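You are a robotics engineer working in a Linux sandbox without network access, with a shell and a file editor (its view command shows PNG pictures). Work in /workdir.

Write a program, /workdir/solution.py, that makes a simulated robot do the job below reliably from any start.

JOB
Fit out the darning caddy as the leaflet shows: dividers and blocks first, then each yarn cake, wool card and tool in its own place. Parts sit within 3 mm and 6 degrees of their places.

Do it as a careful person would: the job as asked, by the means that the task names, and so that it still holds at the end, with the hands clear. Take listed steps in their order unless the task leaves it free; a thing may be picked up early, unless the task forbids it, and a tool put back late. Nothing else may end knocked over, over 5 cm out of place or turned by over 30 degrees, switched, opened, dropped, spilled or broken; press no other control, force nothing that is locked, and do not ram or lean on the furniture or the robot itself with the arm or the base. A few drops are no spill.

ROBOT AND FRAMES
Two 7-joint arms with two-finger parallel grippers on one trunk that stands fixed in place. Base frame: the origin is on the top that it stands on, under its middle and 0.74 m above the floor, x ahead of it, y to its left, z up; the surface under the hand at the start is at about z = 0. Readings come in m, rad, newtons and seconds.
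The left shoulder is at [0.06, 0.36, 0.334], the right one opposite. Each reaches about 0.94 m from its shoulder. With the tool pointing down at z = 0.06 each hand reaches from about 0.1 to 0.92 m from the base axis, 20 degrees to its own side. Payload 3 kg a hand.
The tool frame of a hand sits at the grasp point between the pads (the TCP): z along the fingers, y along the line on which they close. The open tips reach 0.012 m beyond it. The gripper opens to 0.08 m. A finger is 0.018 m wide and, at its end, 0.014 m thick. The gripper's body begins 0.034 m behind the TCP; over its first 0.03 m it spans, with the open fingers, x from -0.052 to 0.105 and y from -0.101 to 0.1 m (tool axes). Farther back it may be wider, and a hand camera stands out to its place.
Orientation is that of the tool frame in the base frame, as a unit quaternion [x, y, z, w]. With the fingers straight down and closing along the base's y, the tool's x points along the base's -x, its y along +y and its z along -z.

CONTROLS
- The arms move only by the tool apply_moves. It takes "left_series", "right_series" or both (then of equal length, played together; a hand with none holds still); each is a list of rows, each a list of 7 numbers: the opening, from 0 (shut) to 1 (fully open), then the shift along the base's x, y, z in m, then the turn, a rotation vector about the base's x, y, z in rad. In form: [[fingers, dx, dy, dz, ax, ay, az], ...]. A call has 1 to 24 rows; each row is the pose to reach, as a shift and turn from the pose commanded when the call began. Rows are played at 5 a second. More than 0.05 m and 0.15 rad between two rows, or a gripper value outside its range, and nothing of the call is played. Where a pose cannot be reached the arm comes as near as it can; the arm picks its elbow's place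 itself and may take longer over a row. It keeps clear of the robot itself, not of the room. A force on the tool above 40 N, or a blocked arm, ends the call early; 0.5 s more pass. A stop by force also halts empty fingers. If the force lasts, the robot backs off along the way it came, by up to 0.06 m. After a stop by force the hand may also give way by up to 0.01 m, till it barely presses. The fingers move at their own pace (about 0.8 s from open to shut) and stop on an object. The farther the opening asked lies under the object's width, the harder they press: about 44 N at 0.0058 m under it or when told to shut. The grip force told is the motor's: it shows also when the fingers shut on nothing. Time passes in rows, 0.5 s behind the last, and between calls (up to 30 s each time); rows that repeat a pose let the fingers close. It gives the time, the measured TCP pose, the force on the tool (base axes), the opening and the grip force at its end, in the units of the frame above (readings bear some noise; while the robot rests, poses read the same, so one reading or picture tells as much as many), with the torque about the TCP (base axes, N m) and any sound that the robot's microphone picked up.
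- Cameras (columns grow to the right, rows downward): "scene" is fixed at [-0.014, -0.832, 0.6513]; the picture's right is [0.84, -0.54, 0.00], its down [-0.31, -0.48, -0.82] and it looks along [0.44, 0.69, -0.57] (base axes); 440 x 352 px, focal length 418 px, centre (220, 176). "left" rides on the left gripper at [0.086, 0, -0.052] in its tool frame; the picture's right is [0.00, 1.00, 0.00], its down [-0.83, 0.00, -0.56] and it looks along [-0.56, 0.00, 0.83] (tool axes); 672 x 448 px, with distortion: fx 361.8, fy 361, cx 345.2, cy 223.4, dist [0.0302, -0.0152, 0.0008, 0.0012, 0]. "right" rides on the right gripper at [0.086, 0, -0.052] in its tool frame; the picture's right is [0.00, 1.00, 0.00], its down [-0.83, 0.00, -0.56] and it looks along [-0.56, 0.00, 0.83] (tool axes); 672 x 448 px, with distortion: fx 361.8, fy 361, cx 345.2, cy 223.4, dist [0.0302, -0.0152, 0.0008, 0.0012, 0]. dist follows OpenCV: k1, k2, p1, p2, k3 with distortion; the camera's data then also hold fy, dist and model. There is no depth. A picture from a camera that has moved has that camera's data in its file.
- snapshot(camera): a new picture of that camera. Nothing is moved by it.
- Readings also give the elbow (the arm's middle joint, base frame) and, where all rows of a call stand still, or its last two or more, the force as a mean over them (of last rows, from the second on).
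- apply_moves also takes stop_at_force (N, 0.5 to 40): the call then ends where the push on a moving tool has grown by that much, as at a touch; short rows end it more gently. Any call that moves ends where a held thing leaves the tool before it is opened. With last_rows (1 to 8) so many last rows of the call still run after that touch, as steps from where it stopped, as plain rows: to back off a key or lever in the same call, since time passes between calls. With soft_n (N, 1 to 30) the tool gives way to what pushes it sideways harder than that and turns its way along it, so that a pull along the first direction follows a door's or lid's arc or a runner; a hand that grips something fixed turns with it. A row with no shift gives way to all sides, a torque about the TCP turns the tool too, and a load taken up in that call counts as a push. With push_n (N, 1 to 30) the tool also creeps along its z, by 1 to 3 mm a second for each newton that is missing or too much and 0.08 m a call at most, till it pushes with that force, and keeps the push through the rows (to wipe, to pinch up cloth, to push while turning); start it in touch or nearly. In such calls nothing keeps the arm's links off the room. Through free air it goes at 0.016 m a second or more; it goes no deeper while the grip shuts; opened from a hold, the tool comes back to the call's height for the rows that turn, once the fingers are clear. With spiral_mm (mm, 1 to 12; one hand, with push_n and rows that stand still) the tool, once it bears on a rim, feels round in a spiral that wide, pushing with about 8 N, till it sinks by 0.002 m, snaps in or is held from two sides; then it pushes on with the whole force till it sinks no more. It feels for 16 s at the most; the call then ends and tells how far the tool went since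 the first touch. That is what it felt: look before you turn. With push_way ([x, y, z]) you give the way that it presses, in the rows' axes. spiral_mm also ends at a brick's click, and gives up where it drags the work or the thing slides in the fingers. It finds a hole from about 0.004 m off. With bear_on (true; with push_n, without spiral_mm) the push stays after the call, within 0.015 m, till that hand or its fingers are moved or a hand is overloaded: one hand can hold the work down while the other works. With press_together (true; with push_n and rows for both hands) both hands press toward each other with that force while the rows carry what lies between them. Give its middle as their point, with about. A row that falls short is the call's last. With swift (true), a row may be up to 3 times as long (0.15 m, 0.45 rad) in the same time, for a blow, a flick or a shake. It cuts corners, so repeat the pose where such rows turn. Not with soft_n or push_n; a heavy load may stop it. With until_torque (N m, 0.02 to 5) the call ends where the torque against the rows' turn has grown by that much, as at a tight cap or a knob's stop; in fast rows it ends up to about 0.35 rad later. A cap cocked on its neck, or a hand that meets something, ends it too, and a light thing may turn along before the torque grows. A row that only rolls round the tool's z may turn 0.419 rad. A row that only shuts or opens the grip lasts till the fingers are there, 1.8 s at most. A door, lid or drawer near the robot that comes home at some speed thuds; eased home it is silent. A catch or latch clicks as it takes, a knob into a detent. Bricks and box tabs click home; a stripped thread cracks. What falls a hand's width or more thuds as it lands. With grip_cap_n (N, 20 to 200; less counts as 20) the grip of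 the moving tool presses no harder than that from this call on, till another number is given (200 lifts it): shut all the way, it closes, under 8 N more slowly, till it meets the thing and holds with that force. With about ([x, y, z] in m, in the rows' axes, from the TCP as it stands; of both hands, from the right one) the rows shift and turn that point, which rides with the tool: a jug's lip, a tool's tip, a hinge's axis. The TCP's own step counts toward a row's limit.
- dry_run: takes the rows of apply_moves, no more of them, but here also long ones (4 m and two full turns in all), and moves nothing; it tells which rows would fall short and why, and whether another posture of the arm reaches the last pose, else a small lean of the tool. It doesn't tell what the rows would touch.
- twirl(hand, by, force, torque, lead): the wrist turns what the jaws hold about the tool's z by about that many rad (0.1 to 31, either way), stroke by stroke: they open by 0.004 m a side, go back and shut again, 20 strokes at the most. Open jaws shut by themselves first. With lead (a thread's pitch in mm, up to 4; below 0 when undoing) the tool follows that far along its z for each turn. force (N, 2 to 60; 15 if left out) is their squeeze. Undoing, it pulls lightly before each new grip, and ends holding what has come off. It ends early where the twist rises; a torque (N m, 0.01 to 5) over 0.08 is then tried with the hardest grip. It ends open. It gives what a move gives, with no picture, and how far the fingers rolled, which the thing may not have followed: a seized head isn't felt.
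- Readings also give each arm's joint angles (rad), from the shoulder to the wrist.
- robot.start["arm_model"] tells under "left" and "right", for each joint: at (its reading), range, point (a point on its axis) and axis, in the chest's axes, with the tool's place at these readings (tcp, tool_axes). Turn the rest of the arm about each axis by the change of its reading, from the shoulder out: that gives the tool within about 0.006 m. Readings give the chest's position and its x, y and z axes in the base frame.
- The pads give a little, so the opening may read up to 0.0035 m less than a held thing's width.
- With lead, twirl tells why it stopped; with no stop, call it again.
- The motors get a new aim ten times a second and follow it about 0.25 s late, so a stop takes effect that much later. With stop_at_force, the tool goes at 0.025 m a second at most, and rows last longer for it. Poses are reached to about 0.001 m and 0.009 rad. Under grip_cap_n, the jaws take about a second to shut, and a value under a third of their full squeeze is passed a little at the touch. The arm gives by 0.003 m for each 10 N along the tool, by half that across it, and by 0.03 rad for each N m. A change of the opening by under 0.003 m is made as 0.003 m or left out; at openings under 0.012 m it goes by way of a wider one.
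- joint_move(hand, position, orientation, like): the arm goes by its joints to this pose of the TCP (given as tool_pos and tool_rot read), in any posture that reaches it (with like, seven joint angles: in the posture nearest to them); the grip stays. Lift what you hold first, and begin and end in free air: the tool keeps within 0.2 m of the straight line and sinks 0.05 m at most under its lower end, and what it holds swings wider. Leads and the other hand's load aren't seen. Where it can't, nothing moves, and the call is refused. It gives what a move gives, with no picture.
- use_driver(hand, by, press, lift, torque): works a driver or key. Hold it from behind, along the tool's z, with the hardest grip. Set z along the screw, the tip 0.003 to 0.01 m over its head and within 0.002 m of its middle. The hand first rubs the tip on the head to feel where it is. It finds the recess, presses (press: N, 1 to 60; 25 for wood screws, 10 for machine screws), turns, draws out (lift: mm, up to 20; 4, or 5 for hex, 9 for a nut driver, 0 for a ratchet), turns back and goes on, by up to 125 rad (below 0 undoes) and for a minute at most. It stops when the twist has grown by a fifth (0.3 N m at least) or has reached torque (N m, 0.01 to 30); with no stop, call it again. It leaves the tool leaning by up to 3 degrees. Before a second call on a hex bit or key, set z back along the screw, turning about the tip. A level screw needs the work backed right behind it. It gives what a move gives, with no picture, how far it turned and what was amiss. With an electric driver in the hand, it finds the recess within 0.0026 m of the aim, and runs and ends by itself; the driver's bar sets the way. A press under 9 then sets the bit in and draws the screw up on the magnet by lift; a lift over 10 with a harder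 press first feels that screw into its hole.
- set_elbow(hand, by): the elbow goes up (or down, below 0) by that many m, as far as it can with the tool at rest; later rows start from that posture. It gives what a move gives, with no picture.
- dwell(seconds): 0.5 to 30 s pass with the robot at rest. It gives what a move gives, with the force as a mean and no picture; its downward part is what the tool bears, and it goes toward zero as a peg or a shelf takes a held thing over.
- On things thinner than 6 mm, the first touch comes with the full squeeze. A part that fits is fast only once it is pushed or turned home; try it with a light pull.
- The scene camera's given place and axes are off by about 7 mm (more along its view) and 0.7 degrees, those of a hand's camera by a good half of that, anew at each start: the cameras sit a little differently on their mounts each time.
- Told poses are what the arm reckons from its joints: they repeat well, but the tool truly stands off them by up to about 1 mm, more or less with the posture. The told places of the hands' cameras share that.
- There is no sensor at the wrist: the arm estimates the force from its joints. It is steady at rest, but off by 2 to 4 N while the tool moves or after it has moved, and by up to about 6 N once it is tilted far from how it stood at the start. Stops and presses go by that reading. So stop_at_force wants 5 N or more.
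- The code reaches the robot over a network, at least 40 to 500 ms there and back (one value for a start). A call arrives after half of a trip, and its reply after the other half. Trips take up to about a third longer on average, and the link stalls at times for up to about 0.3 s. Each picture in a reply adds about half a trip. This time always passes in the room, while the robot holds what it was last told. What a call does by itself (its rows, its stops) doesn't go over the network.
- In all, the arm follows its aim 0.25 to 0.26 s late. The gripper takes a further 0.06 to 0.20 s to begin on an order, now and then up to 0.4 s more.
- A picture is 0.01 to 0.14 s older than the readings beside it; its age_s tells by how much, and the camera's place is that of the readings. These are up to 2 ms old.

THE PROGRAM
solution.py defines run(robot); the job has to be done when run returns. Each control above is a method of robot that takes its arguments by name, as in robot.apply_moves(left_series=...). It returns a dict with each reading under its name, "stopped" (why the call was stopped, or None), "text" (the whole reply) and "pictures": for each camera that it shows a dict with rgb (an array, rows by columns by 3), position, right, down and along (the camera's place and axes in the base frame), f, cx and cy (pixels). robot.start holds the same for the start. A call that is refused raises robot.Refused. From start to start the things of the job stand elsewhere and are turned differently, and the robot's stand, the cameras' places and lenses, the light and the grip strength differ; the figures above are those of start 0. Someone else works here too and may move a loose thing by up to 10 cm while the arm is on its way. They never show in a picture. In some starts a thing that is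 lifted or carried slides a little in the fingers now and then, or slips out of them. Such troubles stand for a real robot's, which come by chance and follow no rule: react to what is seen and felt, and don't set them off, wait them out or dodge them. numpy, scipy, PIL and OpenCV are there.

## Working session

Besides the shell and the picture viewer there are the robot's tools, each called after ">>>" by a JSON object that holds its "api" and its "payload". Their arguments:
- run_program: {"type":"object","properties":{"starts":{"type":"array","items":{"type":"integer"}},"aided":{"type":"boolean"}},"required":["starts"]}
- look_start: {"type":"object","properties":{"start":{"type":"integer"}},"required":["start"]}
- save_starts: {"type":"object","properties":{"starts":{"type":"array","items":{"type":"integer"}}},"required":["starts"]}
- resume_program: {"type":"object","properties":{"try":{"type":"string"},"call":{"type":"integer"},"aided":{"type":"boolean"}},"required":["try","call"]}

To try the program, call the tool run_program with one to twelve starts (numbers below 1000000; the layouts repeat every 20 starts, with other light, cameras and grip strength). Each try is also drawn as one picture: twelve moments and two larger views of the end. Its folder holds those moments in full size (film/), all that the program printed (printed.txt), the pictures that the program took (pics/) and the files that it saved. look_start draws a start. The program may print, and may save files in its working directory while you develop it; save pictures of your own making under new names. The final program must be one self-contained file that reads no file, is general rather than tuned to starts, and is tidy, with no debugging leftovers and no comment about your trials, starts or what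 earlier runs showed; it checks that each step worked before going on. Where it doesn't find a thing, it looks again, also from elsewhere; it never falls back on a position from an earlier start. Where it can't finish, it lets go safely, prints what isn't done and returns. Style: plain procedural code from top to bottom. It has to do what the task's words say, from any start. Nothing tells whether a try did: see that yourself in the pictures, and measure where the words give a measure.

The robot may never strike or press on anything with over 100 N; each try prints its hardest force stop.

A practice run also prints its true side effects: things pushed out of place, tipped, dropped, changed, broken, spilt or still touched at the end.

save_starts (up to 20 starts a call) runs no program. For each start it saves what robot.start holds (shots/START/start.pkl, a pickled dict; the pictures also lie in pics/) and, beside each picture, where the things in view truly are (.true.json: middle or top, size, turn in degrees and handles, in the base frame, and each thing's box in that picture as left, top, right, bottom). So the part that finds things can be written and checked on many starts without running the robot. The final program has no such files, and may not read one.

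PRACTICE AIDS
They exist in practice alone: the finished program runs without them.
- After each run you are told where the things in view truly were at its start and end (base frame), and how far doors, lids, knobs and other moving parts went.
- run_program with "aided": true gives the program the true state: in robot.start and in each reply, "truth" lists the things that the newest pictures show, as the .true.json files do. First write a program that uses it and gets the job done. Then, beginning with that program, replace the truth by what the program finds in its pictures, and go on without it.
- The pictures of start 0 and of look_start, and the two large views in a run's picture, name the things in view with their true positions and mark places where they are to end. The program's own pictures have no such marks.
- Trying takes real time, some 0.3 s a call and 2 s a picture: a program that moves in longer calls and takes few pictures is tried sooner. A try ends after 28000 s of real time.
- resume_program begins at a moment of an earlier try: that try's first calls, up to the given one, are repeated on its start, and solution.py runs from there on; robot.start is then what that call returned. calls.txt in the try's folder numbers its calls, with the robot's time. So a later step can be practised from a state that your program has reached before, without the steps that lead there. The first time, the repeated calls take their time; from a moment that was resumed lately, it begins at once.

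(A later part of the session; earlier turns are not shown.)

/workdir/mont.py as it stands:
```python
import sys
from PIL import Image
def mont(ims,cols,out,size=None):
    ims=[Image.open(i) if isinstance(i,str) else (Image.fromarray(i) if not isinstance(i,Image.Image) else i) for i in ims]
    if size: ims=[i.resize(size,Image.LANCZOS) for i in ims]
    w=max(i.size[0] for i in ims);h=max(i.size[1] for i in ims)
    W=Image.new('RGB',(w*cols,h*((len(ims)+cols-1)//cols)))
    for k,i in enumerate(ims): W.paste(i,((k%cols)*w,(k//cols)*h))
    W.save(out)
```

```bash
cd /workdir; cat src/p1_shapes.py src/p4_survey.py
```

```text
"""Fit out the darning caddy as its leaflet shows.

The parts are found by fitting their shapes to the pictures of the two hand cameras. One hand
carries a part while the other watches it from the side, and each part is checked in its place
before the next is fetched. Lengths are in mm, angles in degrees, poses are 4 x 4 matrices.
"""
import itertools

import cv2
import numpy as np
from scipy import ndimage
from scipy.spatial.transform import Rotation


# ---------------------------------------------------------------- poses

def pose(shift=(0, 0, 0), turn=(0, 0, 0)):
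    """The pose with this shift and this rotation vector."""
    result = np.eye(4)
    result[:3, :3] = cv2.Rodrigues(np.radians(np.array(turn, float)))[0]
    result[:3, 3] = shift
    return result


def spun(angle):
    return pose(turn=(0, 0, angle))


def raised(frame, height):
    return pose((0, 0, height)) @ frame


def turned(frame, turn, pivot):
    """The pose after a turn about a point, both given in the base frame."""
    return pose(pivot, turn) @ pose(-np.asarray(pivot)) @ frame


def inverse(frame):
    return np.linalg.inv(frame)


def carry(frame, points):
    return np.asarray(points, float) @ frame[:3, :3].T + frame[:3, 3]


def turn_of(frame):
    return Rotation.from_matrix(frame[:3, :3]).as_rotvec(degrees=True)


def length(vector):
    return np.linalg.norm(vector, axis=-1)


def unit(vector):
    return vector / np.maximum(length(vector), 1e-9)[..., None]


def angle_between(first, second):
    return np.degrees(np.arccos(np.clip(unit(first) @ unit(second), -1, 1)))


def bearing(vector):
    return np.degrees(np.arctan2(vector[1], vector[0]))


def heading(angle):
    return np.array([np.cos(np.radians(angle)), np.sin(np.radians(angle)), 0.0])


def wrapped(angle):
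    return (angle + 180) % 360 - 180


def spaced(low, high, step):
    """Evenly spread values that keep half a step away from both ends."""
    count = max(1, int(round((high - low) / step)))
    return low + (np.arange(count) + 0.5) * (high - low) / count


def lattice(*axes):
    return np.stack(np.meshgrid(*axes, indexing="ij"), -1).reshape(-1, len(axes)).astype(float)


# ---------------------------------------------------------------- shapes
# A shape holds samples of its edges and of its skin, and the solids that hide what is behind
# them. An edge sample is a row of: point, direction, the normals of its two faces, the widths
# of these faces, and whether it shows only as an outline.

UP = np.array([0.0, 0.0, 1.0])


def box(x, y, z):
    """The low and high corner of a box; a single number stands for the span from -it to it."""
    return np.array([(-span, span) if np.isscalar(span) else span for span in (x, y, z)], float).T


def within(points, boxes):
    result = np.zeros(len(points), bool)
    for low, high in boxes:
        result |= np.all((points > low) & (points < high), axis=1)
    return result


def edge_rows(points, along, normal1, normal2, width1, width2, outline_only):
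    rows = np.empty((len(points), 15))
    rows[:, 0:3], rows[:, 3:6], rows[:, 6:9], rows[:, 9:12] = points, along, normal1, normal2
    rows[:, 12], rows[:, 13], rows[:, 14] = width1, width2, outline_only
    return rows


def box_skin(boxes, step):
    """Points and normals on the faces of boxes."""
    rows = []
    for corners, axis, side in itertools.product(boxes, range(3), (0, 1)):
        points = lattice(*[[corners[side, i]] if i == axis else spaced(*corners[:, i], step)
                           for i in range(3)])
        normals = np.tile(np.eye(3)[axis] * (2 * side - 1), (len(points), 1))
        rows.append(np.hstack([points, normals]))
    return np.vstack(rows)


def sawn_shape(boxes, cuts=(), holes=(), step=3.0):
    """A shape made of boxes, less the cuts, with round holes (x, y, z, radius) in its top."""
    def solid(points):
        return within(points, boxes) & ~within(points, cuts)

    edges = []
    for corners, axis in itertools.product([*boxes, *cuts], range(3)):
        points = lattice(*[spaced(*corners[:, i], step) + 0.01 if i == axis else corners[:, i]
                           for i in range(3)])
        along, first, second = np.roll(np.eye(3), -axis, axis=0)
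        quarters = [(a * first, b * second) for a in (-1, 1) for b in (-1, 1)]
        filled = [solid(points + 0.1 * (a + b)) for a, b in quarters]
        for (a, b), full in zip(quarters, filled):
            found = points[full & (np.sum(filled, axis=0) == 1)]
            widths = [np.cumprod([solid(found + 0.1 * inward + (reach - 0.5) * across)
                                  & ~solid(found - 0.1 * inward + (reach - 0.5) * across)
                                  for reach in range(1, 25)], axis=0).sum(axis=0)
                      for inward, across in ((a, b), (b, a))]
            edges.append(edge_rows(found, along, -a, -b, *widths, False))
    skin = box_skin(boxes, step)
    skin = skin[~solid(skin[:, :3] + 0.1 * skin[:, 3:]) & solid(skin[:, :3] - 0.1 * skin[:, 3:])]
    for x, y, z, radius in holes:
        outward = np.array([heading(angle) for angle in spaced(0, 360, 115 / radius)])
        edges.append(edge_rows((x, y, z) + radius * outward, np.cross(UP, outward), UP, -outward,
                               6, 20, False))
        skin = skin[length(skin[:, :3] - (x, y, z)) > radius]
    solids = [(corners.mean(axis=0), np.ptp(corners, axis=0) / 2, False) for corners in boxes]
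    return finished_shape(np.vstack(edges), skin, solids)


def lathe_shape(profile, cylinders, step=3.0):
    """A round shape from its profile (radius, z), listed from the foot's middle to the top's."""
    profile = np.array(profile, float)
    runs = np.diff(profile, axis=0)
    slopes = unit(runs)

    def swept(angles, radial, axial):
        return np.array([radial * heading(angle) + axial * UP for angle in angles])

    edges, skin = [], []
    facets = np.arange(0, 360, 7.5)
    for start, run, (dr, dz) in zip(profile, runs, slopes):
        for share in spaced(0, 1, step / length(run)):
            radius, z = start + share * run
            ring = spaced(0, 360, np.degrees(step / max(radius, 2)))
            skin.append(np.hstack([swept(ring, radius, z), swept(ring, dz, -dr)]))
            if abs(dz) > 0.01:
                edges.append(edge_rows(swept(facets, radius, z), swept(facets, dr, dz),
                                       swept(facets - 3.75, dz, -dr), swept(facets + 3.75, dz, -dr),
                                       20, 20, True))
    for (radius, z), (dr1, dz1), (dr2, dz2) in zip(profile[1:], slopes, slopes[1:]):
        if dr1 * dz2 - dz1 * dr2 > 0.15:
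            ring = spaced(0, 360, np.degrees(min(step, radius / 4) / radius))
            edges.append(edge_rows(swept(ring, radius, z), swept(ring + 90, 1, 0),
                                   swept(ring, dz1, -dr1), swept(ring, dz2, -dr2), 20, 20, True))
    solids = [(UP * (low + high) / 2, np.array([radius, radius, (high - low) / 2]), True)
              for radius, low, high in cylinders]
    return finished_shape(np.vstack(edges), np.vstack(skin), solids)


def finished_shape(edges, skin, solids):
    cloud = np.vstack([skin[:, :3], edges[edges[:, 14] == 0, :3]])
    ends = np.array([middle + sign * half for middle, half, _ in solids for sign in (-1, 1)])
    middle = (ends.min(axis=0) + ends.max(axis=0)) / 2
    return {"edges": edges, "skin": skin, "solids": solids, "cloud": cloud, "middle": middle,
            "half": np.ptp(ends, axis=0) / 2}


# ---------------------------------------------------------------- the kit
# Each shape has its origin in the middle of its foot. The caddy's x points from its label to
# its back; dividers and cards have their faces across y.

BOARD_TOP = 9.0
CADDY_FLOOR, CADDY_RIM, BLOCK_TOP = 8.0, 38.0, 44.0
HOLE_DEPTH, SLOT_DEPTH = 24.0, 20.0
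HOLES = {"gold": (14, 13), "red": (14, -13), "purple": (-14, 13), "white": (-14, -13)}
SLOTS = {"green": 19, "pink": 0, "blue": -19}

SHAPES = {
    "board": sawn_shape([box(178.5, 447.5, (0, BOARD_TOP))], step=8),
    "leaflet": sawn_shape([box((0, 323), 210, (-3, 0))], step=8),
    "basket": sawn_shape([box(139.5, 128.5, (0, 70))], step=8),
    "caddy": sawn_shape(
        [box(72, 98, (0, CADDY_FLOOR))]
        + [box(x, 98, (CADDY_FLOOR, CADDY_RIM)) for x in ((-72, -62), (62, 72))]
        + [box(62, y, (CADDY_FLOOR, CADDY_RIM)) for y in ((-98, -88), (88, 98))],
        [box(2.6, y, (CADDY_FLOOR, CADDY_RIM)) for y in ((-92, -88), (88, 92))]
        + [box(x, (y - 2.6, y + 2.6), (CADDY_FLOOR, CADDY_RIM))
           for x in ((-66, -62), (62, 66)) for y in (-30, 30)]),
    "rack": sawn_shape([box(52, 55, (0, 16))]),
    "stand": sawn_shape([box(26, 92.5, (0, 26))]),
    "long divider": sawn_shape([box(91.5, 2, (0, 30)), box(20, 2, (30, 52))],
                               [box((x - 2.6, x + 2.6), 2, (15, 30)) for x in (-30, 30)], step=2.5),
    "short divider": sawn_shape([box(65.5, 2, (0, 30)), box(12.5, 2, (30, 50))],
                                [box(2.6, 2, (0, 15))], step=2.5),
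    "slotted block": sawn_shape([box(29, 27, (0, BLOCK_TOP))],
                                [box((x - 2.25, x + 2.25), 22.8, (BLOCK_TOP - SLOT_DEPTH, BLOCK_TOP))
                                 for x in SLOTS.values()], step=2.5),
    "drilled block": sawn_shape([box(29, 27, (0, BLOCK_TOP))],
                                holes=[(x, y, BLOCK_TOP, 8.55 if colour == "gold" else 6.5)
                                       for colour, (x, y) in HOLES.items()], step=2.5),
    "cake": lathe_shape([(0, 0), (22.5, 0), (24.5, 4), (24.5, 44), (22.5, 48), (0, 48)],
                        [(24.5, 0, 48)]),
    "mushroom": lathe_shape([(0, 0), (10, 0.3), (18, 2.3), (23, 5), (25, 8), (24.5, 10.5), (21.5, 13), (12, 17),
                             (8.2, 23), (7.5, 35), (7.9, 48), (9.6, 68), (9.4, 75), (7, 81.5), (3.5, 84), (0, 84)],
                            [(20, 0, 4), (25, 4, 13), (8.5, 13, 84)]),
    "card": sawn_shape([box(22, 1.5, (0, 62)), box(20, 3.3, (24, 48))], step=2),
    "tool": lathe_shape([(0, 0), (5.2, 0), (6, 1.5), (6, 56), (5, 62), (3, 66), (0, 66)],
                        [(6, 0, 64), (1.5, 64, 90)], step=2),
    "needle case": lathe_shape([(0, 0), (7.2, 0), (7.9, 1.5), (7.9, 48), (8.2, 50), (8.2, 70),
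                                (6.5, 73), (0, 73)], [(8, 0, 73)], step=2),
}
SHAPES["tool"]["cloud"] = np.vstack([SHAPES["tool"]["cloud"], lattice([-1.5, 1.5], [-1.5, 1.5], range(66, 91, 3))])

# The leaflet's steps: name, kind, colour, what takes the part, and its pose in that.
STEPS = [
    ("long divider", "long divider", "wood", "caddy", pose((0, 0, CADDY_FLOOR), (0, 0, 90))),
    ("left short divider", "short divider", "wood", "caddy", pose((0, 30, CADDY_FLOOR))),
    ("right short divider", "short divider", "wood", "caddy", pose((0, -30, CADDY_FLOOR))),
    ("slotted block", "slotted block", "wood", "caddy", pose((-32, 60, CADDY_FLOOR))),
    ("drilled block", "drilled block", "wood", "caddy", pose((-32, -60, CADDY_FLOOR))),
    *[(f"{colour} cake", "cake", colour, "caddy", pose((32, y, CADDY_FLOOR)))
      for colour, y in (("teal", 0), ("red", -60), ("yellow", 60))],
    ("mushroom", "mushroom", "orange", "caddy", pose((-32, 0, CADDY_FLOOR))),
    *[(f"{colour} card", "card", colour, "slotted block", pose((x, 0, BLOCK_TOP - SLOT_DEPTH), (0, 0, 90)))
      for colour, x in SLOTS.items()],
    *[(name, kind, colour, "drilled block", pose((*HOLES[colour], BLOCK_TOP - HOLE_DEPTH)))
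      for name, kind, colour in (("latch hook", "tool", "white"), ("crochet hook", "tool", "purple"),
                                 ("loom pick", "tool", "red"), ("needle case", "needle case", "gold"))],
]
FIXTURES = [("board", "board", "dark"), ("leaflet", "leaflet", "white"), ("basket", "basket", "canvas"),
            ("caddy", "caddy", "wood"), ("rack", "rack", "wood"), ("first stand", "stand", "wood"),
            ("second stand", "stand", "wood")]
ROUND = ("cake", "mushroom", "tool", "needle case")
KIND = {entry[0]: entry[1] for entry in FIXTURES + STEPS}
COLOUR = {entry[0]: entry[2] for entry in FIXTURES + STEPS}
SEAT = {step[0]: step[3:] for step in STEPS}

WORLD = {}      # name -> pose of each thing that has been found
HANDS = {}      # "left" and "right" -> what is known of that hand
PLACED = []     # the parts that have been seen in their places


def shape_of(name):
    return SHAPES[KIND[name]]


def middle_of(name):
    return carry(WORLD[name], shape_of(name)["middle"])


def hand_boxes(opening):
    """Fingers, body, camera and wrist in the tool frame."""
    boxes = [box(19, 101, (-60, -34)), box(32, 101, (-105, -60)), box((-53, -19), 16, (-88, -42)),
             box((62, 106), 18, (-76, -34)), box((19, 80), 8, (-102, -60)), box(58, 58, (-270, -105))]
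    for side in (-1, 1):
        for x, y, z in ((9, (0, 14), (-6, 12)), (10, (7, 19), (-14, -6)), (11, (11, 25), (-34, -14))):
            boxes.append(box(x, sorted(side * (opening / 2 + np.array(y))), z))
    return boxes


# ---------------------------------------------------------------- finding the things

# How far a pose may be off: along x, y, z and about them.
LEVEL_PLAY = (3, 3, 0.5, 0.15, 0.15, 2)
STANDING_PLAY = (2, 2, 0.5, 1.5, 1.5, 3)
LOOSE_PLAY = (3, 3, 4, 8, 8, 8)

UPRIGHT = (0, 0, 0)
STAND_FLOOR = 13.0
IN_STANDS = ("long divider", "short divider", "card", "tool", "needle case")
FLAT = ("long divider", "short divider", "card")


def tilt_of(name):
    return angle_between(WORLD[name][:3, 2], UP)


def fallen_tilts(name):
    if KIND[name] in ROUND:
        return [(0, 102 if KIND[name] == "mushroom" else 90, 0)]
    if KIND[name] in FLAT:
        return [(90, 0, 0)]
    return [(90, 0, 0), (0, 90, 0), (180, 0, 0)]


def ground(views, name):
    """Where a loose part is nearly upright on the board or the table, take it to be exactly so."""
    frame, floor = WORLD[name], floor_under(WORLD[name][:3, 3])
    if tilt_of(name) < 7 and abs(frame[2, 3] - floor) < 5:
        WORLD[name] = pose((*middle_of(name)[:2], floor)) @ spun(bearing(frame[:3, 0]))
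        fit(views, {name: (2, 2, 0.2, 0.2, 0.2, 3)})


def find(views, name, middle=(450, 0), span=(300, 640), fallen=False):
    """Search the views for a thing, round a point. Flat parts, tools and blocks count as upright unless fallen."""
    kind = KIND[name]
    if kind in ("board", "basket", "leaflet"):
        tilt = (0, -55, 0) if kind == "leaflet" else UPRIGHT
        rests = resting(name, [tilt], [0], range(-12, 13, 2))
        return locate(views, name, [rests], middle, span, (4, 4, 0.3, 0.1, 0.1, 1.5))
    if name not in SEAT:
        return locate(views, name, [resting(name, [UPRIGHT], [BOARD_TOP])], middle, span, LEVEL_PLAY)
    if kind in IN_STANDS and not fallen:
        return locate(views, name, [resting(name, [UPRIGHT], [STAND_FLOOR])], middle, span, STANDING_PLAY)
    tilts = [UPRIGHT] + (fallen_tilts(name) if fallen or kind in ROUND else [])
    found = locate(views, name, [resting(name, [tilt], [6]) for tilt in tilts], middle, span, LOOSE_PLAY)
    if found:
        ground(views, name)
    return found


def overview(robot, side, x, y):
    tool = tool_pose((0, 0, 0), 0, 25)
    return look_from(robot, side, pose((x, y, 440) - (tool @ HANDS[side]["mount"])[:3, 3]) @ tool)


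def look_at(robot, side, point, distance, pitch, yaw):
    """A view of a point, from as near the wished yaw as the arm can have it."""
    tools = [tool for tool in viewpoints(side, point, distance, (pitch, pitch + 20)) if strain(side, tool) < 0.9]
    cloud = world_cloud()
    for tool in sorted(tools, key=lambda tool: length(turn_of(tool @ inverse(tool_pose(point, yaw, pitch)))))[:8]:
        if hand_gap(tool, FULL_OPENING, cloud) > 15 and reachable(robot, side, route(side, HANDS[side]["aim"], tool)):
            return [look_from(robot, side, tool)]
    return []


def face_label(views):
    """Turn the caddy's pose so that its x points away from the side that bears the label."""
    paper = []
    for end in (-1, 1):
        points = carry(WORLD["caddy"], lattice([72.1 * end], range(-25, 26, 5), range(14, 27, 4)))
        shares = [0]
        for view in views:
            eye, pixels = camera_of(view)[:3, 3], project(view, points)[0]
            if end * unit(eye - points[0]) @ WORLD["caddy"][:3, 0] > 0.25 and framed(view, pixels).all():
                colours = sample(view["rgb"], pixels[None])[0] * HANDS[view["side"]]["gains"]
                shares.append(np.median(colours.min(axis=1) / (colours.max(axis=1) + 1)))
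        paper.append(max(shares))
    if paper[1] > paper[0] + 0.15 and paper[0] > 0:
        WORLD["caddy"] = WORLD["caddy"] @ spun(180)


def survey(robot):
    """Look the table over, calibrate both cameras on the caddy, and find all things."""
    for side in sorted(HANDS, key=lambda side: -HANDS[side]["tool"][1, 3] * OUTWARD[side]):
        travel(robot, side, parking(side))
    wide = [overview(robot, side, 375, y * OUTWARD[side]) for side in HANDS for y in (430, 220, 0)]
    if not find(wide, "caddy"):
        wide += [overview(robot, side, 480, y * OUTWARD[side]) for side in HANDS for y in (330, 110)]
        if not find(wide, "caddy"):
            raise RuntimeError("the caddy is not to be seen")
    find(wide, "leaflet", (680, 0), (200, 450))
    near = [view for side in ("right", "left") for yaw, pitch in ((0, 30), (0, 0), (80, 10), (160, 10))
            for view in look_at(robot, side, middle_of("caddy"), 270, pitch, -yaw * OUTWARD[side])]
    for view in wide + near:
        align_view(view, "caddy", (5, 5, 4, 0.5, 0.5, 1.5))
        view.pop("field", None)
    fit(wide + near, {"caddy": (20, 20, 0.7, 0.1, 0.1, 5)}, exact=(), calibrate=True)
    if find(wide, "leaflet", (680, 0), (200, 450)):
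        for side in HANDS:
            balance_colours(wide + near, side)
    face_label(near)
    for name in ("board", "first stand", "second stand"):
        find(wide, name)
    find(wide, "basket", (400, 650), (200, 200))
    for name in ("slotted block", "drilled block", "rack"):
        find(wide + near, name)
    for name in SEAT:
        if name not in WORLD:
            look_for(robot, wide, name)


def look_for(robot, views, name):
    """Find a part: in the views at hand, else by closer looks at the stands, else by new overviews."""
    homes = [home for home in ("rack", "first stand", "second stand")
             if KIND[name] in IN_STANDS and home in WORLD and (home == "rack") == ("divider" in name)]
    if "divider" in name and homes and find(views, name, middle_of("rack"), (60, 60)):
        return True
    if "divider" not in name and find(views, name):
        return True
    for home in homes:
        side = "left" if middle_of(home)[1] > 0 else "right"
        closer = [view for yaw in (0, 90) for view in look_at(robot, side, middle_of(home) + 30 * UP, 270, 0,
                                                              -yaw * OUTWARD[side])]
        if find(closer, name, middle_of(home), (110, 110)):
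            return True
    views = [overview(robot, side, x, y * OUTWARD[side]) for side in HANDS
             for x, y in ((400, 520), (520, 330), (520, 110), (330, 60))]
    return find(views, name, fallen=True) or (KIND[name] in IN_STANDS and find(views, name))


def in_view(views, name):
    """Whether the views show enough of a thing to tell if it is there."""
    return any(seen and len(seen["points"]) > 25 and len(seen_skin(view, name)) > 25
               for view in views for seen in [seen_edges(view, name)])


def follow_changes(views):
    """Look for the loose things that the views do not show where they were."""
    for name in list(WORLD):
        if name not in ("board", "leaflet", "basket", *PLACED, *(hand["holds"] for hand in HANDS.values())):
            if in_view(views, name) and support(views, name) < SURE:
                find(views, name, middle_of(name), (125, 125))
```

```bash
cd /workdir; cat src/p2_vision.py; cat src/dev.py build.py lib.py
```

```text
# ---------------------------------------------------------------- pictures

# For each colour: its hue and how far that may stray, the span of its saturation, and its least chroma.
HUES = {"wood": (31, 14, 0.18, 2, 0.05), "canvas": (43, 7, 0.15, 2, 0.05), "orange": (28, 7, 0.7, 2, 0.28),
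        "yellow": (46, 6, 0.52, 2, 0.13), "gold": (39, 6, 0.66, 2, 0.2), "red": (1, 14, 0.54, 2, 0.09),
        "pink": (338, 33, 0.2, 0.56, 0.08), "purple": (283, 28, 0.35, 2, 0.07), "blue": (217, 15, 0.38, 2, 0.09),
        "teal": (179, 18, 0.42, 2, 0.05), "green": (108, 42, 0.33, 2, 0.07)}
RANDOM = np.random.default_rng(0)


def told_camera(picture):
    frame = pose(1000 * np.array(picture["position"]))
    axes = np.column_stack([picture["right"], picture["down"], picture["along"]])
    frame[:3, :3] = Rotation.from_matrix(axes).as_matrix()
    return frame


def make_view(side, picture):
    """A picture freed of its distortion, with its camera and the hands that may be in its way."""
    lens = np.array([[picture["f"], 0, picture["cx"]], [0, picture["fy"], picture["cy"]], [0, 0, 1]])
    rgb = picture["rgb"].astype(np.float32)
    maps = cv2.initUndistortRectifyMap(lens, np.array(picture["dist"]), None, lens, rgb.shape[1::-1],
                                       cv2.CV_32FC1)
    rgb = cv2.remap(rgb, *maps, cv2.INTER_CUBIC, borderMode=cv2.BORDER_REPLICATE)
    told = told_camera(picture)
    own = hand_solids(told @ inverse(HANDS[side]["mount"]), HANDS[side]["opening"], 1.5, "fingers")
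    others = [solid for other, hand in HANDS.items() if other != side
              for solid in hand_solids(hand["tool"], hand["opening"], 1.5)]
    return {"side": side, "rgb": cv2.GaussianBlur(np.clip(rgb, 0, 255), (0, 0), 0.7), "lens": lens,
            "told": told, "error": np.eye(4), "hands": own + others, "colours": {}}


def camera_of(view):
    return view["told"] @ HANDS[view["side"]]["fix"] @ view["error"]


def project(view, points):
    """Pixels and depths of points."""
    local = carry(inverse(camera_of(view)), points) @ view["lens"].T
    depth = np.maximum(local[..., 2], 1)
    return local[..., :2] / depth[..., None], depth


def framed(view, pixels, margin=5):
    return np.all((pixels > margin) & (pixels < np.array(view["rgb"].shape[1::-1]) - margin), axis=-1)


def sample(image, pixels, method=cv2.INTER_LINEAR):
    return cv2.remap(image, pixels.astype(np.float32), None, method, borderMode=cv2.BORDER_REPLICATE)


def ramp(values, low, high):
    return np.clip((values - low) / (high - low), 0, 1)


def colour_map(view, colour):
    """How well each pixel agrees with a colour, from 0 to 1."""
    if colour not in view["colours"]:
        balanced = cv2.GaussianBlur(view["rgb"], (0, 0), 0.6) * HANDS[view["side"]]["gains"] / 255
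        hue, saturation, value = cv2.split(cv2.cvtColor(balanced.astype(np.float32), cv2.COLOR_RGB2HSV))
        if colour == "dark":
            result = ramp(saturation * value, 0.12, 0.07) * ramp(value, 0.6, 0.45)
        elif colour == "white":
            result = ramp(saturation, 0.36, 0.22) * ramp(value, 0.3, 0.42)
        else:
            middle, stray, least, most, chroma = HUES[colour]
            result = (ramp(np.abs(wrapped(hue - middle)), 1.3 * stray, 0.7 * stray)
                      * ramp(saturation, least - 0.06, least + 0.06) * ramp(saturation, most + 0.06, most - 0.06)
                      * ramp(saturation * value, 0.7 * chroma, 1.2 * chroma))
        view["colours"][colour] = result.astype(np.float32)
    return view["colours"][colour]


# ---------------------------------------------------------------- what hides what

def solids_of(name, frame=None):
    frame = WORLD[name] if frame is None else frame
    return [(frame @ pose(middle), half, is_round) for middle, half, is_round in shape_of(name)["solids"]]


def hand_solids(tool, opening, margin=0.0, part="all"):
    boxes = hand_boxes(opening)[-6 if part == "fingers" else 0:]
    return [(tool @ pose(corners.mean(axis=0)), np.ptp(corners, axis=0) / 2 + margin, False)
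            for corners in boxes]


def crossings(eye, points, solid):
    """How far along the way from the eye to each point the solid begins and ends, from 0 to 1."""
    frame, half, is_round = solid
    start = (eye - frame[:3, 3]) @ frame[:3, :3]
    run = (points - eye) @ frame[:3, :3] + 1e-9
    first, second = (-half - start) / run, (half - start) / run
    near, far = np.minimum(first, second).max(axis=1), np.maximum(first, second).min(axis=1)
    if is_round:
        square = np.sum(run[:, :2] ** 2, axis=1)
        closest = -(run[:, :2] @ start[:2]) / square
        chord = np.sqrt(np.maximum(closest ** 2 - (start[:2] @ start[:2] - half[0] ** 2) / square, 0))
        near, far = np.maximum(near, closest - chord), np.minimum(far, closest + chord)
    return np.maximum(near, 0), far


def in_sight(eye, points, name, hands):
    """Which points of a thing neither its own parts, nor other things, nor the hands hide."""
    clear = np.ones(len(points), bool)
    if len(points) == 0:
        return clear
    distance = length(points - eye)
    axis = unit(points.mean(axis=0) - eye)
    cone = np.arccos(np.clip(unit(points - eye) @ axis, -1, 1).min())
    solids = [(solid, other == name) for other in WORLD for solid in solids_of(other)]
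    for solid, own in solids + [(solid, False) for solid in hands]:
        toward, size = solid[0][:3, 3] - eye, length(solid[1])
        if np.radians(angle_between(toward, axis)) - np.arcsin(min(1, size / length(toward))) < cone:
            near, far = crossings(eye, points, solid)
            blocked = (np.minimum(far, 1) - near) * distance > (0.2 if own else 1.0)
            clear &= ~(blocked & ((far < 1 - 0.5 / distance) | (not own)))
    return clear


# ---------------------------------------------------------------- fitting shapes to edges

def seen_edges(view, name):
    """The edge samples of a thing that a view should show, or None."""
    frame, edges = WORLD[name], shape_of(name)["edges"]
    eye = camera_of(view)[:3, 3]
    sight = carry(inverse(frame), eye) - edges[:, :3]
    facing = np.einsum("nij,nj->ni", edges[:, 6:12].reshape(-1, 2, 3), unit(sight))
    widths = np.where(facing > 0, edges[:, 12:14] * facing * view["lens"][0, 0] / length(sight)[:, None], 99)
    widths = widths.min(axis=1)
    outline = (facing[:, 0] > 0) != (facing[:, 1] > 0)
    crease = (facing > 0).all(axis=1) & (edges[:, 14] == 0) & (widths > 2.5)
    points = carry(frame, edges[:, :3])
    pixels, depth = project(view, points)
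    steep = np.abs(np.sum(unit(sight) * edges[:, 3:6], axis=1)) < 0.97
    keep = np.flatnonzero((outline | crease) & steep & framed(view, pixels) & (depth > 40))
    keep = keep[in_sight(eye, points[keep], name, view["hands"])]
    if len(keep) < 4:
        return None
    edges, points, pixels, depth = edges[keep], points[keep], pixels[keep], depth[keep]
    along = unit(project(view, points + 0.1 * edges[:, 3:6] @ frame[:3, :3].T)[0] - pixels)
    across = along[:, ::-1] * (-1, 1)
    lens = view["lens"] @ camera_of(view)[:3, :3].T
    pull = (across @ lens[:2] - np.sum(across * pixels, axis=1)[:, None] * lens[2]) / depth[:, None]
    outward = (edges[:, 6:9] + edges[:, 9:12]) @ frame[:3, :3].T
    sign = np.where(np.sum(pull * outward, axis=1) < 0, -1, 1)[:, None]
    blurred = outline[keep] & (edges[:, 14] == 0) & (widths[keep] > 0.6) & (widths[keep] < 2.5)
    return {"points": points, "pixels": pixels, "along": along, "across": sign * across, "pull": sign * pull,
            "outline": outline[keep], "weight": np.where(blurred, 0.3, 1.0)}


def edge_profiles(view, name, seen, reach):
    """Offsets across the edges in pixels, the contrast there, and how well the colours fit an edge."""
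    offsets = np.arange(-reach - 2, reach + 2.25, 0.5)
    line = seen["pixels"][:, None] + offsets[:, None] * seen["across"][:, None]
    rgb = np.mean([sample(view["rgb"], line + shift * seen["along"][:, None], cv2.INTER_CUBIC)
                   for shift in (-1.2, 0, 1.2)], axis=0)
    contrast = length(rgb[:, 5:-3] - rgb[:, 3:-5])
    agrees = sample(colour_map(view, COLOUR[name]), line)
    inside, outside = agrees[:, :-8], agrees[:, 8:]
    if COLOUR[name] == "wood":
        fits = 0.3 + 0.7 * np.where(seen["outline"][:, None], inside, np.maximum(inside, outside))
    else:
        fits = np.where(seen["outline"][:, None], 0.15 + 0.85 * ramp(inside - outside, 0, 0.6),
                        0.5 * np.minimum(inside, outside))
    return offsets[4:-4], contrast, fits


def edge_evidence(contrast, fits):
    """High only on the crests of the contrast."""
    crest = contrast / (ndimage.maximum_filter1d(contrast, 7, axis=1) + 0.5)
    return fits * crest ** 2 * contrast ** 2 / (contrast ** 2 + 25)


def edge_offsets(view, name, seen, reach):
    """Where the picture shows each edge, and how far that can be trusted."""
    offsets, contrast, fits = edge_profiles(view, name, seen, reach)
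    before, at, after = contrast[:, :-2], contrast[:, 1:-1], contrast[:, 2:]
    merit = ((at >= before) & (at > after)) * np.sqrt(at) * fits[:, 1:-1]
    best = np.arange(len(at)), np.argmax(merit * np.exp(-1.4 * (offsets[1:-1] / reach) ** 2), axis=1)
    shift = 0.25 * (before - after)[best] / np.minimum((before - 2 * at + after)[best], -1e-6)
    trust = (merit[best] > 0) * ramp(at[best], 2.5, 14) * fits[:, 1:-1][best] * seen["weight"]
    return offsets[1:-1][best[1]] + np.clip(shift, -0.3, 0.3), trust


def leverage(seen, frame):
    """How many pixels each edge moves for each mm and degree that it moves in a frame."""
    moment = np.cross(seen["points"] - frame[:3, 3], seen["pull"]) * np.pi / 180
    return np.hstack([seen["pull"] @ frame[:3, :3], moment @ frame[:3, :3]])


def with_riders(name):
    """A thing and all that has been put into it."""
    return [name] + [rider for part in PLACED if SEAT[part][0] == name for rider in with_riders(part)]


def frame_of(name):
    """The frame in which a thing's play is given: the tool's if it is held, else level at its middle."""
    return next((hand["tool"] for hand in HANDS.values() if hand["holds"] == name), pose(middle_of(name)))


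def nudge(name, frame, change):
    motion = frame @ pose(change[:3], change[3:]) @ inverse(frame)
    for rider in with_riders(name):
        WORLD[rider] = motion @ WORLD[rider]


def rough_fit(views, name, play):
    """Breed poses within the play from those that match best, and keep the very best."""
    frame, total, play = frame_of(name), np.zeros(6), np.array(play, float)
    for share in (1, 0.3):
        tables = []
        for view, rider in itertools.product(views, with_riders(name)):
            seen = seen_edges(view, rider)
            if seen:
                seen = {key: value[::1 + len(value) // 200] for key, value in seen.items()}
                levers = leverage(seen, frame)
                spread = np.sqrt(np.mean(np.sum((levers * play * share) ** 2, axis=1)))
                reach = int(np.clip(3.5 * spread, 4, 70))
                evidence = edge_evidence(*edge_profiles(view, rider, seen, reach)[1:]) * seen["weight"][:, None]
                evidence = ndimage.gaussian_filter1d(evidence, max(1, spread / 3), axis=1)
                evidence[:, [0, -1]] = 0
                tables.append((levers, reach, evidence))
        if not tables:
            return
        best = np.zeros((1, 6))
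        for _ in range(9):
            jumps = RANDOM.normal(size=(250, 6)) * (RANDOM.random((250, 6)) < 0.45)
            jumps *= play * share * RANDOM.choice((0.15, 0.4, 1, 1.5), (250, 1))
            trials = np.vstack([best, RANDOM.choice(best, 250) + jumps])
            merit = sum(evidence[np.arange(len(evidence)),
                                 np.clip(2 * (trials @ levers.T + reach) + 0.5, 0, 4 * reach).astype(int)].sum(axis=1)
                        for levers, reach, evidence in tables)
            merit = merit * np.exp(-0.01 * np.sum(((total + trials) / play) ** 2, axis=1))
            best = trials[np.argsort(-merit)[:15]]
        nudge(name, frame, best[0])
        total += best[0]


def fit(views, plays, exact=("left", "right"), reaches=(4, 3, 2, 2), calibrate=False):
    """Fit the poses of things, each within its play, and the small errors of the views together.

    The views of the sides named as exact stay as they are. Calibrating also fits the cameras' mounts.
    """
    views_play = (0.4, 0.4, 0.4, 0.07, 0.07, 0.07) if calibrate else (1, 1, 1, 0.15, 0.15, 0.15)
    sigmas = {**plays, **{index: views_play for index, view in enumerate(views) if view["side"] not in exact},
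              **{view["side"]: (4, 4, 4, 0.5, 0.5, 0.5) for view in views if calibrate}}
    columns = {key: slice(6 * index, 6 * index + 6) for index, key in enumerate(sigmas)}
    stiffness = 6 / np.concatenate(list(sigmas.values())) ** 2
    frames = {name: frame_of(name) for name in plays}
    names = dict.fromkeys(rider for name in plays for rider in with_riders(name))
    total = np.zeros(len(stiffness))
    for key in columns.keys() - plays.keys():
        error = HANDS[key]["fix"] if key in HANDS else views[key]["error"]
        total[columns[key]] = *error[:3, 3], *turn_of(error)
    for reach in reaches:
        rows, offsets, trusts = [np.zeros((0, len(total)))], [[]], [[]]
        for (index, view), name in itertools.product(enumerate(views), names):
            seen = seen_edges(view, name)
            if seen:
                row = np.zeros((len(seen["points"]), len(total)))
                for key in columns.keys() & {index, view["side"]}:
                    row[:, columns[key]] = -leverage(seen, camera_of(view))
                for key in plays:
                    if name in with_riders(key):
                        row[:, columns[key]] = leverage(seen, frames[key])
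                offset, trust = edge_offsets(view, name, seen, reach)
                rows, offsets, trusts = rows + [row], offsets + [offset], trusts + [trust]
        rows, offsets, trusts = np.vstack(rows), np.concatenate(offsets), np.concatenate(trusts)
        change = np.zeros(len(total))
        for tolerance in np.geomspace(reach / 2, max(0.45, reach / 7), 6):
            weighted = rows.T * (trusts / (1 + ((offsets - rows @ change) / tolerance) ** 2))
            change = np.linalg.solve(weighted @ rows + np.diag(stiffness), weighted @ offsets - stiffness * total)
        total += change
        for key, span in columns.items():
            step = pose(*change[span].reshape(2, 3))
            if key in plays:
                nudge(key, frames[key], change[span])
            elif key in HANDS:
                HANDS[key]["fix"] = HANDS[key]["fix"] @ step
            else:
                views[key]["error"] = views[key]["error"] @ step


def align_view(view, name, play):
    """Blame on the view, not on the thing, what keeps the two from agreeing."""
    known, before = dict(WORLD), camera_of(view)
    rough_fit([view], name, play)
    fit([view], {name: play})
< truncated lines 291-327 >
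...in).mean())


# ---------------------------------------------------------------- searching

CELL = 3.0      # mm for each pixel of the maps that are searched
SURE = 0.25     # the support from which a thing counts as seen


def edge_field(view):
    """Edge strength with twice the edge's direction in the base frame as its phase, and where it counts."""
    if "field" not in view:
        slope = cv2.Sobel(view["rgb"], -1, 1, 0, scale=0.125) + 1j * cv2.Sobel(view["rgb"], -1, 0, 1, scale=0.125)
        field = np.sum(slope ** 2, axis=2)
        camera = camera_of(view)
        field = np.conj(field) * np.exp(2j * np.radians(bearing(camera[:3, 0]))) / (np.abs(field) + 60)
        free = np.ones(field.shape, np.float32)
        for frame, half, _ in view["hands"]:
            pixels, depth = project(view, carry(frame, half * lattice(*[(-1, 1)] * 3)))
            if depth.min() > 10:
                cv2.fillConvexPoly(free, cv2.convexHull(pixels.astype(np.int32)), 0)
        field = cv2.GaussianBlur(np.dstack([field.real, field.imag]).astype(np.float32), (0, 0), 2)
        view["field"] = np.dstack([field * free[..., None], free])
    return view["field"]


def level_map(views, colour, corner, size, height):
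    """Edges and colour that the views show, on average, in a level plane."""
    total = np.zeros((*size, 4), np.float32)
    plane = np.array([[0, CELL, corner[0]], [CELL, 0, corner[1]], [0, 0, height], [0, 0, 1]])
    for view in views:
        field = edge_field(view)
        image = np.dstack([field, colour_map(view, colour) * field[..., 2]])
        total += cv2.warpPerspective(image, view["lens"] @ inverse(camera_of(view))[:3] @ plane,
                                     tuple(size[::-1]), flags=cv2.INTER_LINEAR | cv2.WARP_INVERSE_MAP)
    total /= np.maximum(total[..., 2:3], 1)
    return [np.ascontiguousarray(total[..., index]) for index in (0, 1, 3)]


def likely_poses(views, name, rests, middle, span, count):
    """The poses near a point in which a thing, resting in one of the given ways, matches best."""
    shape = shape_of(name)
    rim = int(length(shape["half"]) / CELL) + 4
    inner = (2 * np.asarray(span) / CELL).astype(int) + 1
    corner, levels = np.asarray(middle)[:2] - span, {}

    def window(point):
        level = round(point[2] / 4)
        if level not in levels:
            levels[level] = level_map(views, COLOUR[name], corner - rim * CELL, inner + 2 * rim, 4 * level)
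        x, y = np.rint(point[:2] / CELL).astype(int) + rim
        return [image[x:x + inner[0], y:y + inner[1]] for image in levels[level]]

    best, chosen = np.full(inner, -1.0), np.zeros(inner, int)
    for index, rest in enumerate(rests):
        edges, skin = shape["edges"], shape["skin"]
        rises = edges[:, 6:12].reshape(-1, 2, 3) @ rest[2, :3]
        edges = edges[(rises.max(axis=1) > 0.05) & ((rises.min(axis=1) < 0.05) | (edges[:, 14] == 0))
                      & (carry(rest, edges[:, :3])[:, 2] < 130)]
        skin = skin[(skin[:, 3:] @ rest[2, :3] > -0.1) & (carry(rest, skin[:, :3])[:, 2] < 130)]
        edges, skin = (rows[RANDOM.permutation(len(rows))[:most]] for rows, most in ((edges, 140), (skin, 50)))
        lines, fill = np.zeros(inner, np.float32), np.zeros(inner, np.float32)
        for point, along in zip(carry(rest, edges[:, :3]), edges[:, 3:6] @ rest[:3, :3].T):
            real, imaginary, _ = window(point)
            lines -= np.float32(along[0] ** 2 - along[1] ** 2) * real + np.float32(2 * along[0] * along[1]) * imaginary
        for point in carry(rest, skin[:, :3]):
            fill += window(point)[2]
        merit = (lines / len(edges) + 0.03) * fill / len(skin)
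        if COLOUR[name] != "wood":
            radius = length(carry(rest, shape["cloud"])[:, :2]).max() + 2 * CELL
            ring = [window(carry(rest, shape["middle"]) + radius * heading(angle))[2] for angle in range(0, 360, 30)]
            merit += 0.3 * (fill / len(skin) - np.mean(ring, axis=0))
        chosen[merit > best] = index
        best = np.maximum(best, merit)
    peaks = np.argwhere((best == ndimage.maximum_filter(best, 7)) & (best > max(0.02, 0.3 * best.max())))
    peaks = peaks[np.argsort(-best[tuple(peaks.T)])]
    poses = (pose((*(corner + CELL * peak), 0)) @ rests[chosen[tuple(peak)]] for peak in peaks)
    return list(itertools.islice((frame for frame in poses if not overlaps(name, frame)), count))


def overlaps(name, frame):
    """Whether the upper half of a thing in this pose would lie inside another thing."""
    points = carry(frame, shape_of(name)["cloud"][::5])
    points = points[points[:, 2] >= np.median(points[:, 2])]
    return name != "board" and any(np.mean(distances(points, solids_of(other)) < 0.5) > 0.2
                                   for other in WORLD if other not in (name, "board"))


def distances(points, solids):
    """From each point to the nearest of the solids; below 0 inside."""
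    result = np.full(points.shape[:-1], 1e3)
    for frame, half, is_round in solids:
        local = np.abs((points - frame[:3, 3]) @ frame[:3, :3])
        if is_round:
            local[..., 0], local[..., 1] = length(local[..., :2]), 0
        beyond = local - half
        result = np.minimum(result, length(np.maximum(beyond, 0)) + np.minimum(beyond.max(axis=-1), 0))
    return result


def resting(name, tilts, floors, yaws=None):
    """The poses over the origin in which a thing lies on a floor, tipped by one of the tilts."""
    shape, rests = shape_of(name), []
    for tilt, floor in itertools.product(tilts, floors):
        tipped = pose(turn=tilt) @ pose(-shape["middle"])
        tipped = raised(tipped, floor - carry(tipped, shape["cloud"])[:, 2].min())
        step = np.clip(300 / length(carry(tipped, shape["cloud"])[:, :2]).max(), 3, 15)
        if KIND[name] in ROUND and not any(tilt):
            turns = [0]
        else:
            turns = np.arange(0, 360, step) if any(tilt) else np.arange(-90, 90, step)
        rests += [spun(yaw) @ tipped for yaw in (turns if yaws is None else yaws)]
    return rests


def refine(views, name, play):
    rough_fit(views, name, play)
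    fit(views, {name: play})
    return support(views, name)


def best_of(views, name, frames, play):
    """Refine each of the poses and keep the best; gives its support."""
    results = []
    for frame in frames:
        WORLD[name] = frame
        results.append((refine(views, name, play) * (not overlaps(name, WORLD[name])), WORLD[name]))
    score, WORLD[name] = max(results, key=lambda result: result[0])
    return score


def locate(views, name, families, middle, span, play):
    """Search round a point for a thing that rests in one of the families of poses.

    Tells whether it was found; if not, the world model stays as it was.
    """
    before = {rider: WORLD.pop(rider) for rider in with_riders(name) if rider in WORLD}
    placed, PLACED[:] = PLACED[:], [part for part in PLACED if part not in before]
    frames = [frame for rests in families for frame in likely_poses(views, name, rests, middle, span, 3)]
    score = best_of(views, name, frames, play) if frames else 0
    if score and KIND[name] in ("drilled block", "cake"):
        turns = [turned(WORLD[name], yaw * UP, middle_of(name)) for yaw in (0, 90, 180, 270)]
        score = best_of(views, name, turns, np.multiply(play, 0.6))
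    found, PLACED[:] = WORLD.pop(name, None), placed
    WORLD.update(before)
    if score < SURE:
        return False
    if name == "caddy" and name in before and found[:3, 0] @ before[name][:3, 0] < 0:
        found = found @ spun(180)
    WORLD.update({rider: found @ inverse(before[name]) @ frame for rider, frame in before.items()})
    WORLD[name] = found
    return True


# ================= development wrapper
import pickle as _pk, time as _time, traceback as _tb, os as _os
_T = {"t": 0, "n": 0, "f": open("trace.txt", "w"), "views": [], "last": None, "v": 0}
def _log(*a):
    print(f"[{_T['n']} {_T['t']:.0f}s]", *a, file=_T["f"], flush=True)
def _show(T): return f"[{T[0,3]:.1f} {T[1,3]:.1f} {T[2,3]:.1f} yaw {bearing(T[:3,0]):.1f} tilt {angle_between(T[:3,2],UP):.1f}]"
def _r(a, n=1): return np.round(np.asarray(a, float), n).tolist()
class _Robot:
    def __init__(s, r): s._r = r; s.start = r.start; s.Refused = r.Refused
    def __getattr__(s, k):
        f = getattr(s._r, k)
        def g(**kw):
            r = f(**kw); _T["n"] += 1
            if "t" in r: _T["t"] = r["t"]
            ex = " | ".join(l for l in r["text"].split("\n") if not l.startswith(("left_", "right_", "chest", "t:", "left joints", "right joints")))
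            if k != "snapshot" and ex.strip() and (k != "dry_run" or "fall short" in ex): _log("  reply", k, ex[:260])
            if "truth" in r: _T["truth"] = r["truth"]
            return r
        return g
def _wrap(name, before=None, after=None):
    f = globals()[name]
    def g(*a, **k):
        if before: before(*a, **k)
        r = f(*a, **k)
        if after: after(r, *a, **k)
        return r
    globals()[name] = g
def _state():
    return dict(WORLD=dict(WORLD), HANDS={s: dict(h) for s, h in HANDS.items()}, PLACED=list(PLACED))
_take_view = take_view
def take_view(robot, side):
    v = _take_view(robot, side); v["id"] = _T["v"]; _T["v"] += 1; v["call"] = _T["n"]; _T["views"].append(v)
    for old in _T["views"][:-30]: old["colours"].clear(); old.pop("field", None)
    _T["views"] = _T["views"][-30:]
    _pk.dump({**{k: v[k] for k in ("side", "lens", "told", "hands", "id", "call")}, "jpg": cv2.imencode(".jpg", v["rgb"].round().astype(np.uint8), [1, 98, cv2.IMWRITE_JPEG_SAMPLING_FACTOR, cv2.IMWRITE_JPEG_SAMPLING_FACTOR_444])[1], "before": _state()}, _T["vf"])
    return v
def _mark(tag, ids=None):
    vs = [v for v in _T["views"] if ids is None or v["id"] in ids]
    _pk.dump({"tag": tag, "ids": ids, "errors": {v["id"]: v["error"] for v in vs}, "call": _T["n"], **_state()}, _T["vf"]); _T["vf"].flush()
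_T["vf"] = open("views.pkl", "wb")
def _a_measure(r, robot, side, name, *a, **k):
    o = foot_offsets(name); h = HANDS[side]; ids = [_T["v"] - 2, _T["v"] - 1]
    _log(f"  meas v{ids[0]} s={r:.2f} dx={o[:,0].mean():.2f} dy={_r(o[[0,3],1],2)} z={_r(o[[0,3],2])} tilt={tilt_of(name):.1f} F={_r(h['force'])} lag={_r(h['tool'][:3,3]-h['aim'][:3,3])} op={h['opening']:.1f} cad={_r(WORLD['caddy'][:3,3])},{bearing(WORLD['caddy'][:3,0]):.2f}" + (f" gr={_r(inverse(h['grasp'])[:3,3])}" if h["holds"] else ""))
    _mark("measure " + name, ids)
_wrap("measure", after=_a_measure)
_wrap("choose_plan", after=lambda p, robot, name: _log("PLAN", name, _show(WORLD[name]), p["side"], f"cost {p['cost']:.1f} open {p['opening']} rel {p['release']} drop {p['drop']} final {p['final']} grip {_r(p['grip'][:3,3])} pitch {angle_between(p['grip'][:3,2],-UP):.0f} take {_r(polar(p['side'], steadied(name) @ p['grip']),0)} leave {_r(polar(p['side'], p['goal'] @ p['grip']),0)}"))
_wrap("find", after=lambda r, views, name, *a, **k: _log("  find", name, r, _show(WORLD[name]) if r else "", f"{support(views, name):.2f}" if r else "", "v", views[0].get("id") if views else None, len(views)))
_wrap("still_there", after=lambda r, view, name: (_log("  still", name, r, _show(WORLD[name]), f"v{view['id']} s={support([view], name):.2f}"), _mark("still " + name, [view["id"]])))
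_wrap("survey", after=lambda r, robot: (_mark("survey"), _log("fix", [_r([*h["fix"][:3, 3], *turn_of(h["fix"])], 2) for h in HANDS.values()], _show(WORLD["caddy"]))))
_wrap("take", after=lambda r, robot, name, plan: _log("  took op", HANDS[plan["side"]]["opening"]))
_wrap("wiggle", before=lambda robot, side, name, size: _log("  wiggle", size))
_wrap("rim_height", after=lambda r, name: _log("  rim", r))
_wrap("post_watcher", after=lambda r, robot, view, name: _log("  watcher", _r(HANDS[OTHER[view["side"]]]["tool"][:3, 3], 0), _r(polar(OTHER[view["side"]], HANDS[OTHER[view["side"]]]["tool"])[3:], 0)))
_wrap("fit_part", before=lambda robot, name: (_pk.dump(_state(), open(f"state_{_T['n']}.pkl", "wb")), _log("PART", name)), after=lambda r, robot, name: _log("DONE" if r else "FAILED", name, f"cpu {_time.process_time():.0f}"))
_run = run
def run(robot):
    try:
        _run(_Robot(robot))
    except Exception:
        _log(_tb.format_exc()); print(_tb.format_exc()[-400:])
    _mark("end"); _log("END cpu", _time.process_time())
import glob,sys
src=''.join(open(f).read() for f in sorted(glob.glob('/workdir/src/p[0-9]_*.py')))
if len(sys.argv)<2 or sys.argv[1]!='final':
    src+=open('/workdir/src/dev.py').read()
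    for extra in sys.argv[1:]: src+=open(extra).read()
compile(src,'solution.py','exec')
open('/workdir/solution.py','w').write(src);print(len(src.split('\n')),'lines')
import glob,pickle,time,sys
_src=''.join(open(f).read() for f in sorted(glob.glob('/workdir/src/p[0-9]_*.py')))
open('/workdir/_all.py','w').write(_src)
exec(compile(_src,'/workdir/_all.py','exec'))
from mont import mont
np.set_printoptions(precision=2,suppress=True,linewidth=200)
def tool_from(r,s):
    T=pose(1000*np.array(r[s+'_tool_pos']));T[:3,:3]=Rotation.from_quat(r[s+'_tool_rot']).as_matrix();return T
def init_hands(start):
    WORLD.clear();PLACED.clear()
    for s in('left','right'):
        T=tool_from(start,s)
        HANDS[s]=dict(tool=pose((0,0,2000)),opening=80,holds=None,fix=np.eye(4),gains=np.ones(3),mount=inverse(T)@told_camera(start['pictures'][s]))
def draw(view,names,zoom=None,size=(672,448),pad=15):
    pts=[(n,seen_edges(view,n)) for n in names if n in WORLD];pts=[s['pixels'] for n,s in pts if s]
    im=np.clip(view['rgb'],0,255).astype(np.uint8)
    lo=np.zeros(2,int);hi=np.array(im.shape[1::-1])
    if zoom:
        z=[seen_edges(view,n) for n in zoom if n in WORLD];z=[s['pixels'] for s in z if s]
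        if z:
            z=np.vstack(z);c=(z.min(0)+z.max(0))/2;h=np.ptp(z,axis=0)/2+pad;h=np.array(size)*max(h/size);h=h/max(1,max(2*h/hi))
            c=np.clip(c,h,hi-h);lo=np.maximum(c-h,0).astype(int);hi=(c+h).astype(int)
    c=im[lo[1]:hi[1],lo[0]:hi[0]];k=np.array(size)/c.shape[1::-1]
    im=cv2.resize(c,size,interpolation=cv2.INTER_CUBIC)
    for p in pts:
        for a in (p-lo+0.5)*k-0.5:
            cv2.circle(im,(int(round(a[0])),int(round(a[1]))),1 if k[0]>2.5 else 0,(0,255,0),-1)
    return im[::-1,::-1].copy()
def show(T): return f"[{T[0,3]:.1f} {T[1,3]:.1f} {T[2,3]:.1f} yaw {bearing(T[:3,0]):.2f} tilt {angle_between(T[:3,2],UP):.1f}]"
def load(f):
    L=pickle.load(open(f,'rb'));init_hands(L[-1][2]);W,H,E=pickle.load(open('/workdir/keep.pkl','rb'))[f]
    WORLD.update(W);HANDS.update(H)
    V=[(n,make_view(h,s['pictures'][h])) for n,h,s in L if h]
    for (n,v),e in zip(V,E): v['error']=e
    return L,V
def plane_pic(view,origin,u,w,size,res):
    """picture in the plane origin+u*col*res+w*row*res"""
    P=np.vstack([np.column_stack([np.array(u)*res,np.array(w)*res,origin]),[0,0,1]])
    H=view['lens']@inverse(camera_of(view))[:3]@P
    return np.clip(cv2.warpPerspective(view['rgb'],H,size,flags=cv2.INTER_CUBIC|cv2.WARP_INVERSE_MAP),0,255).astype(np.uint8)
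```

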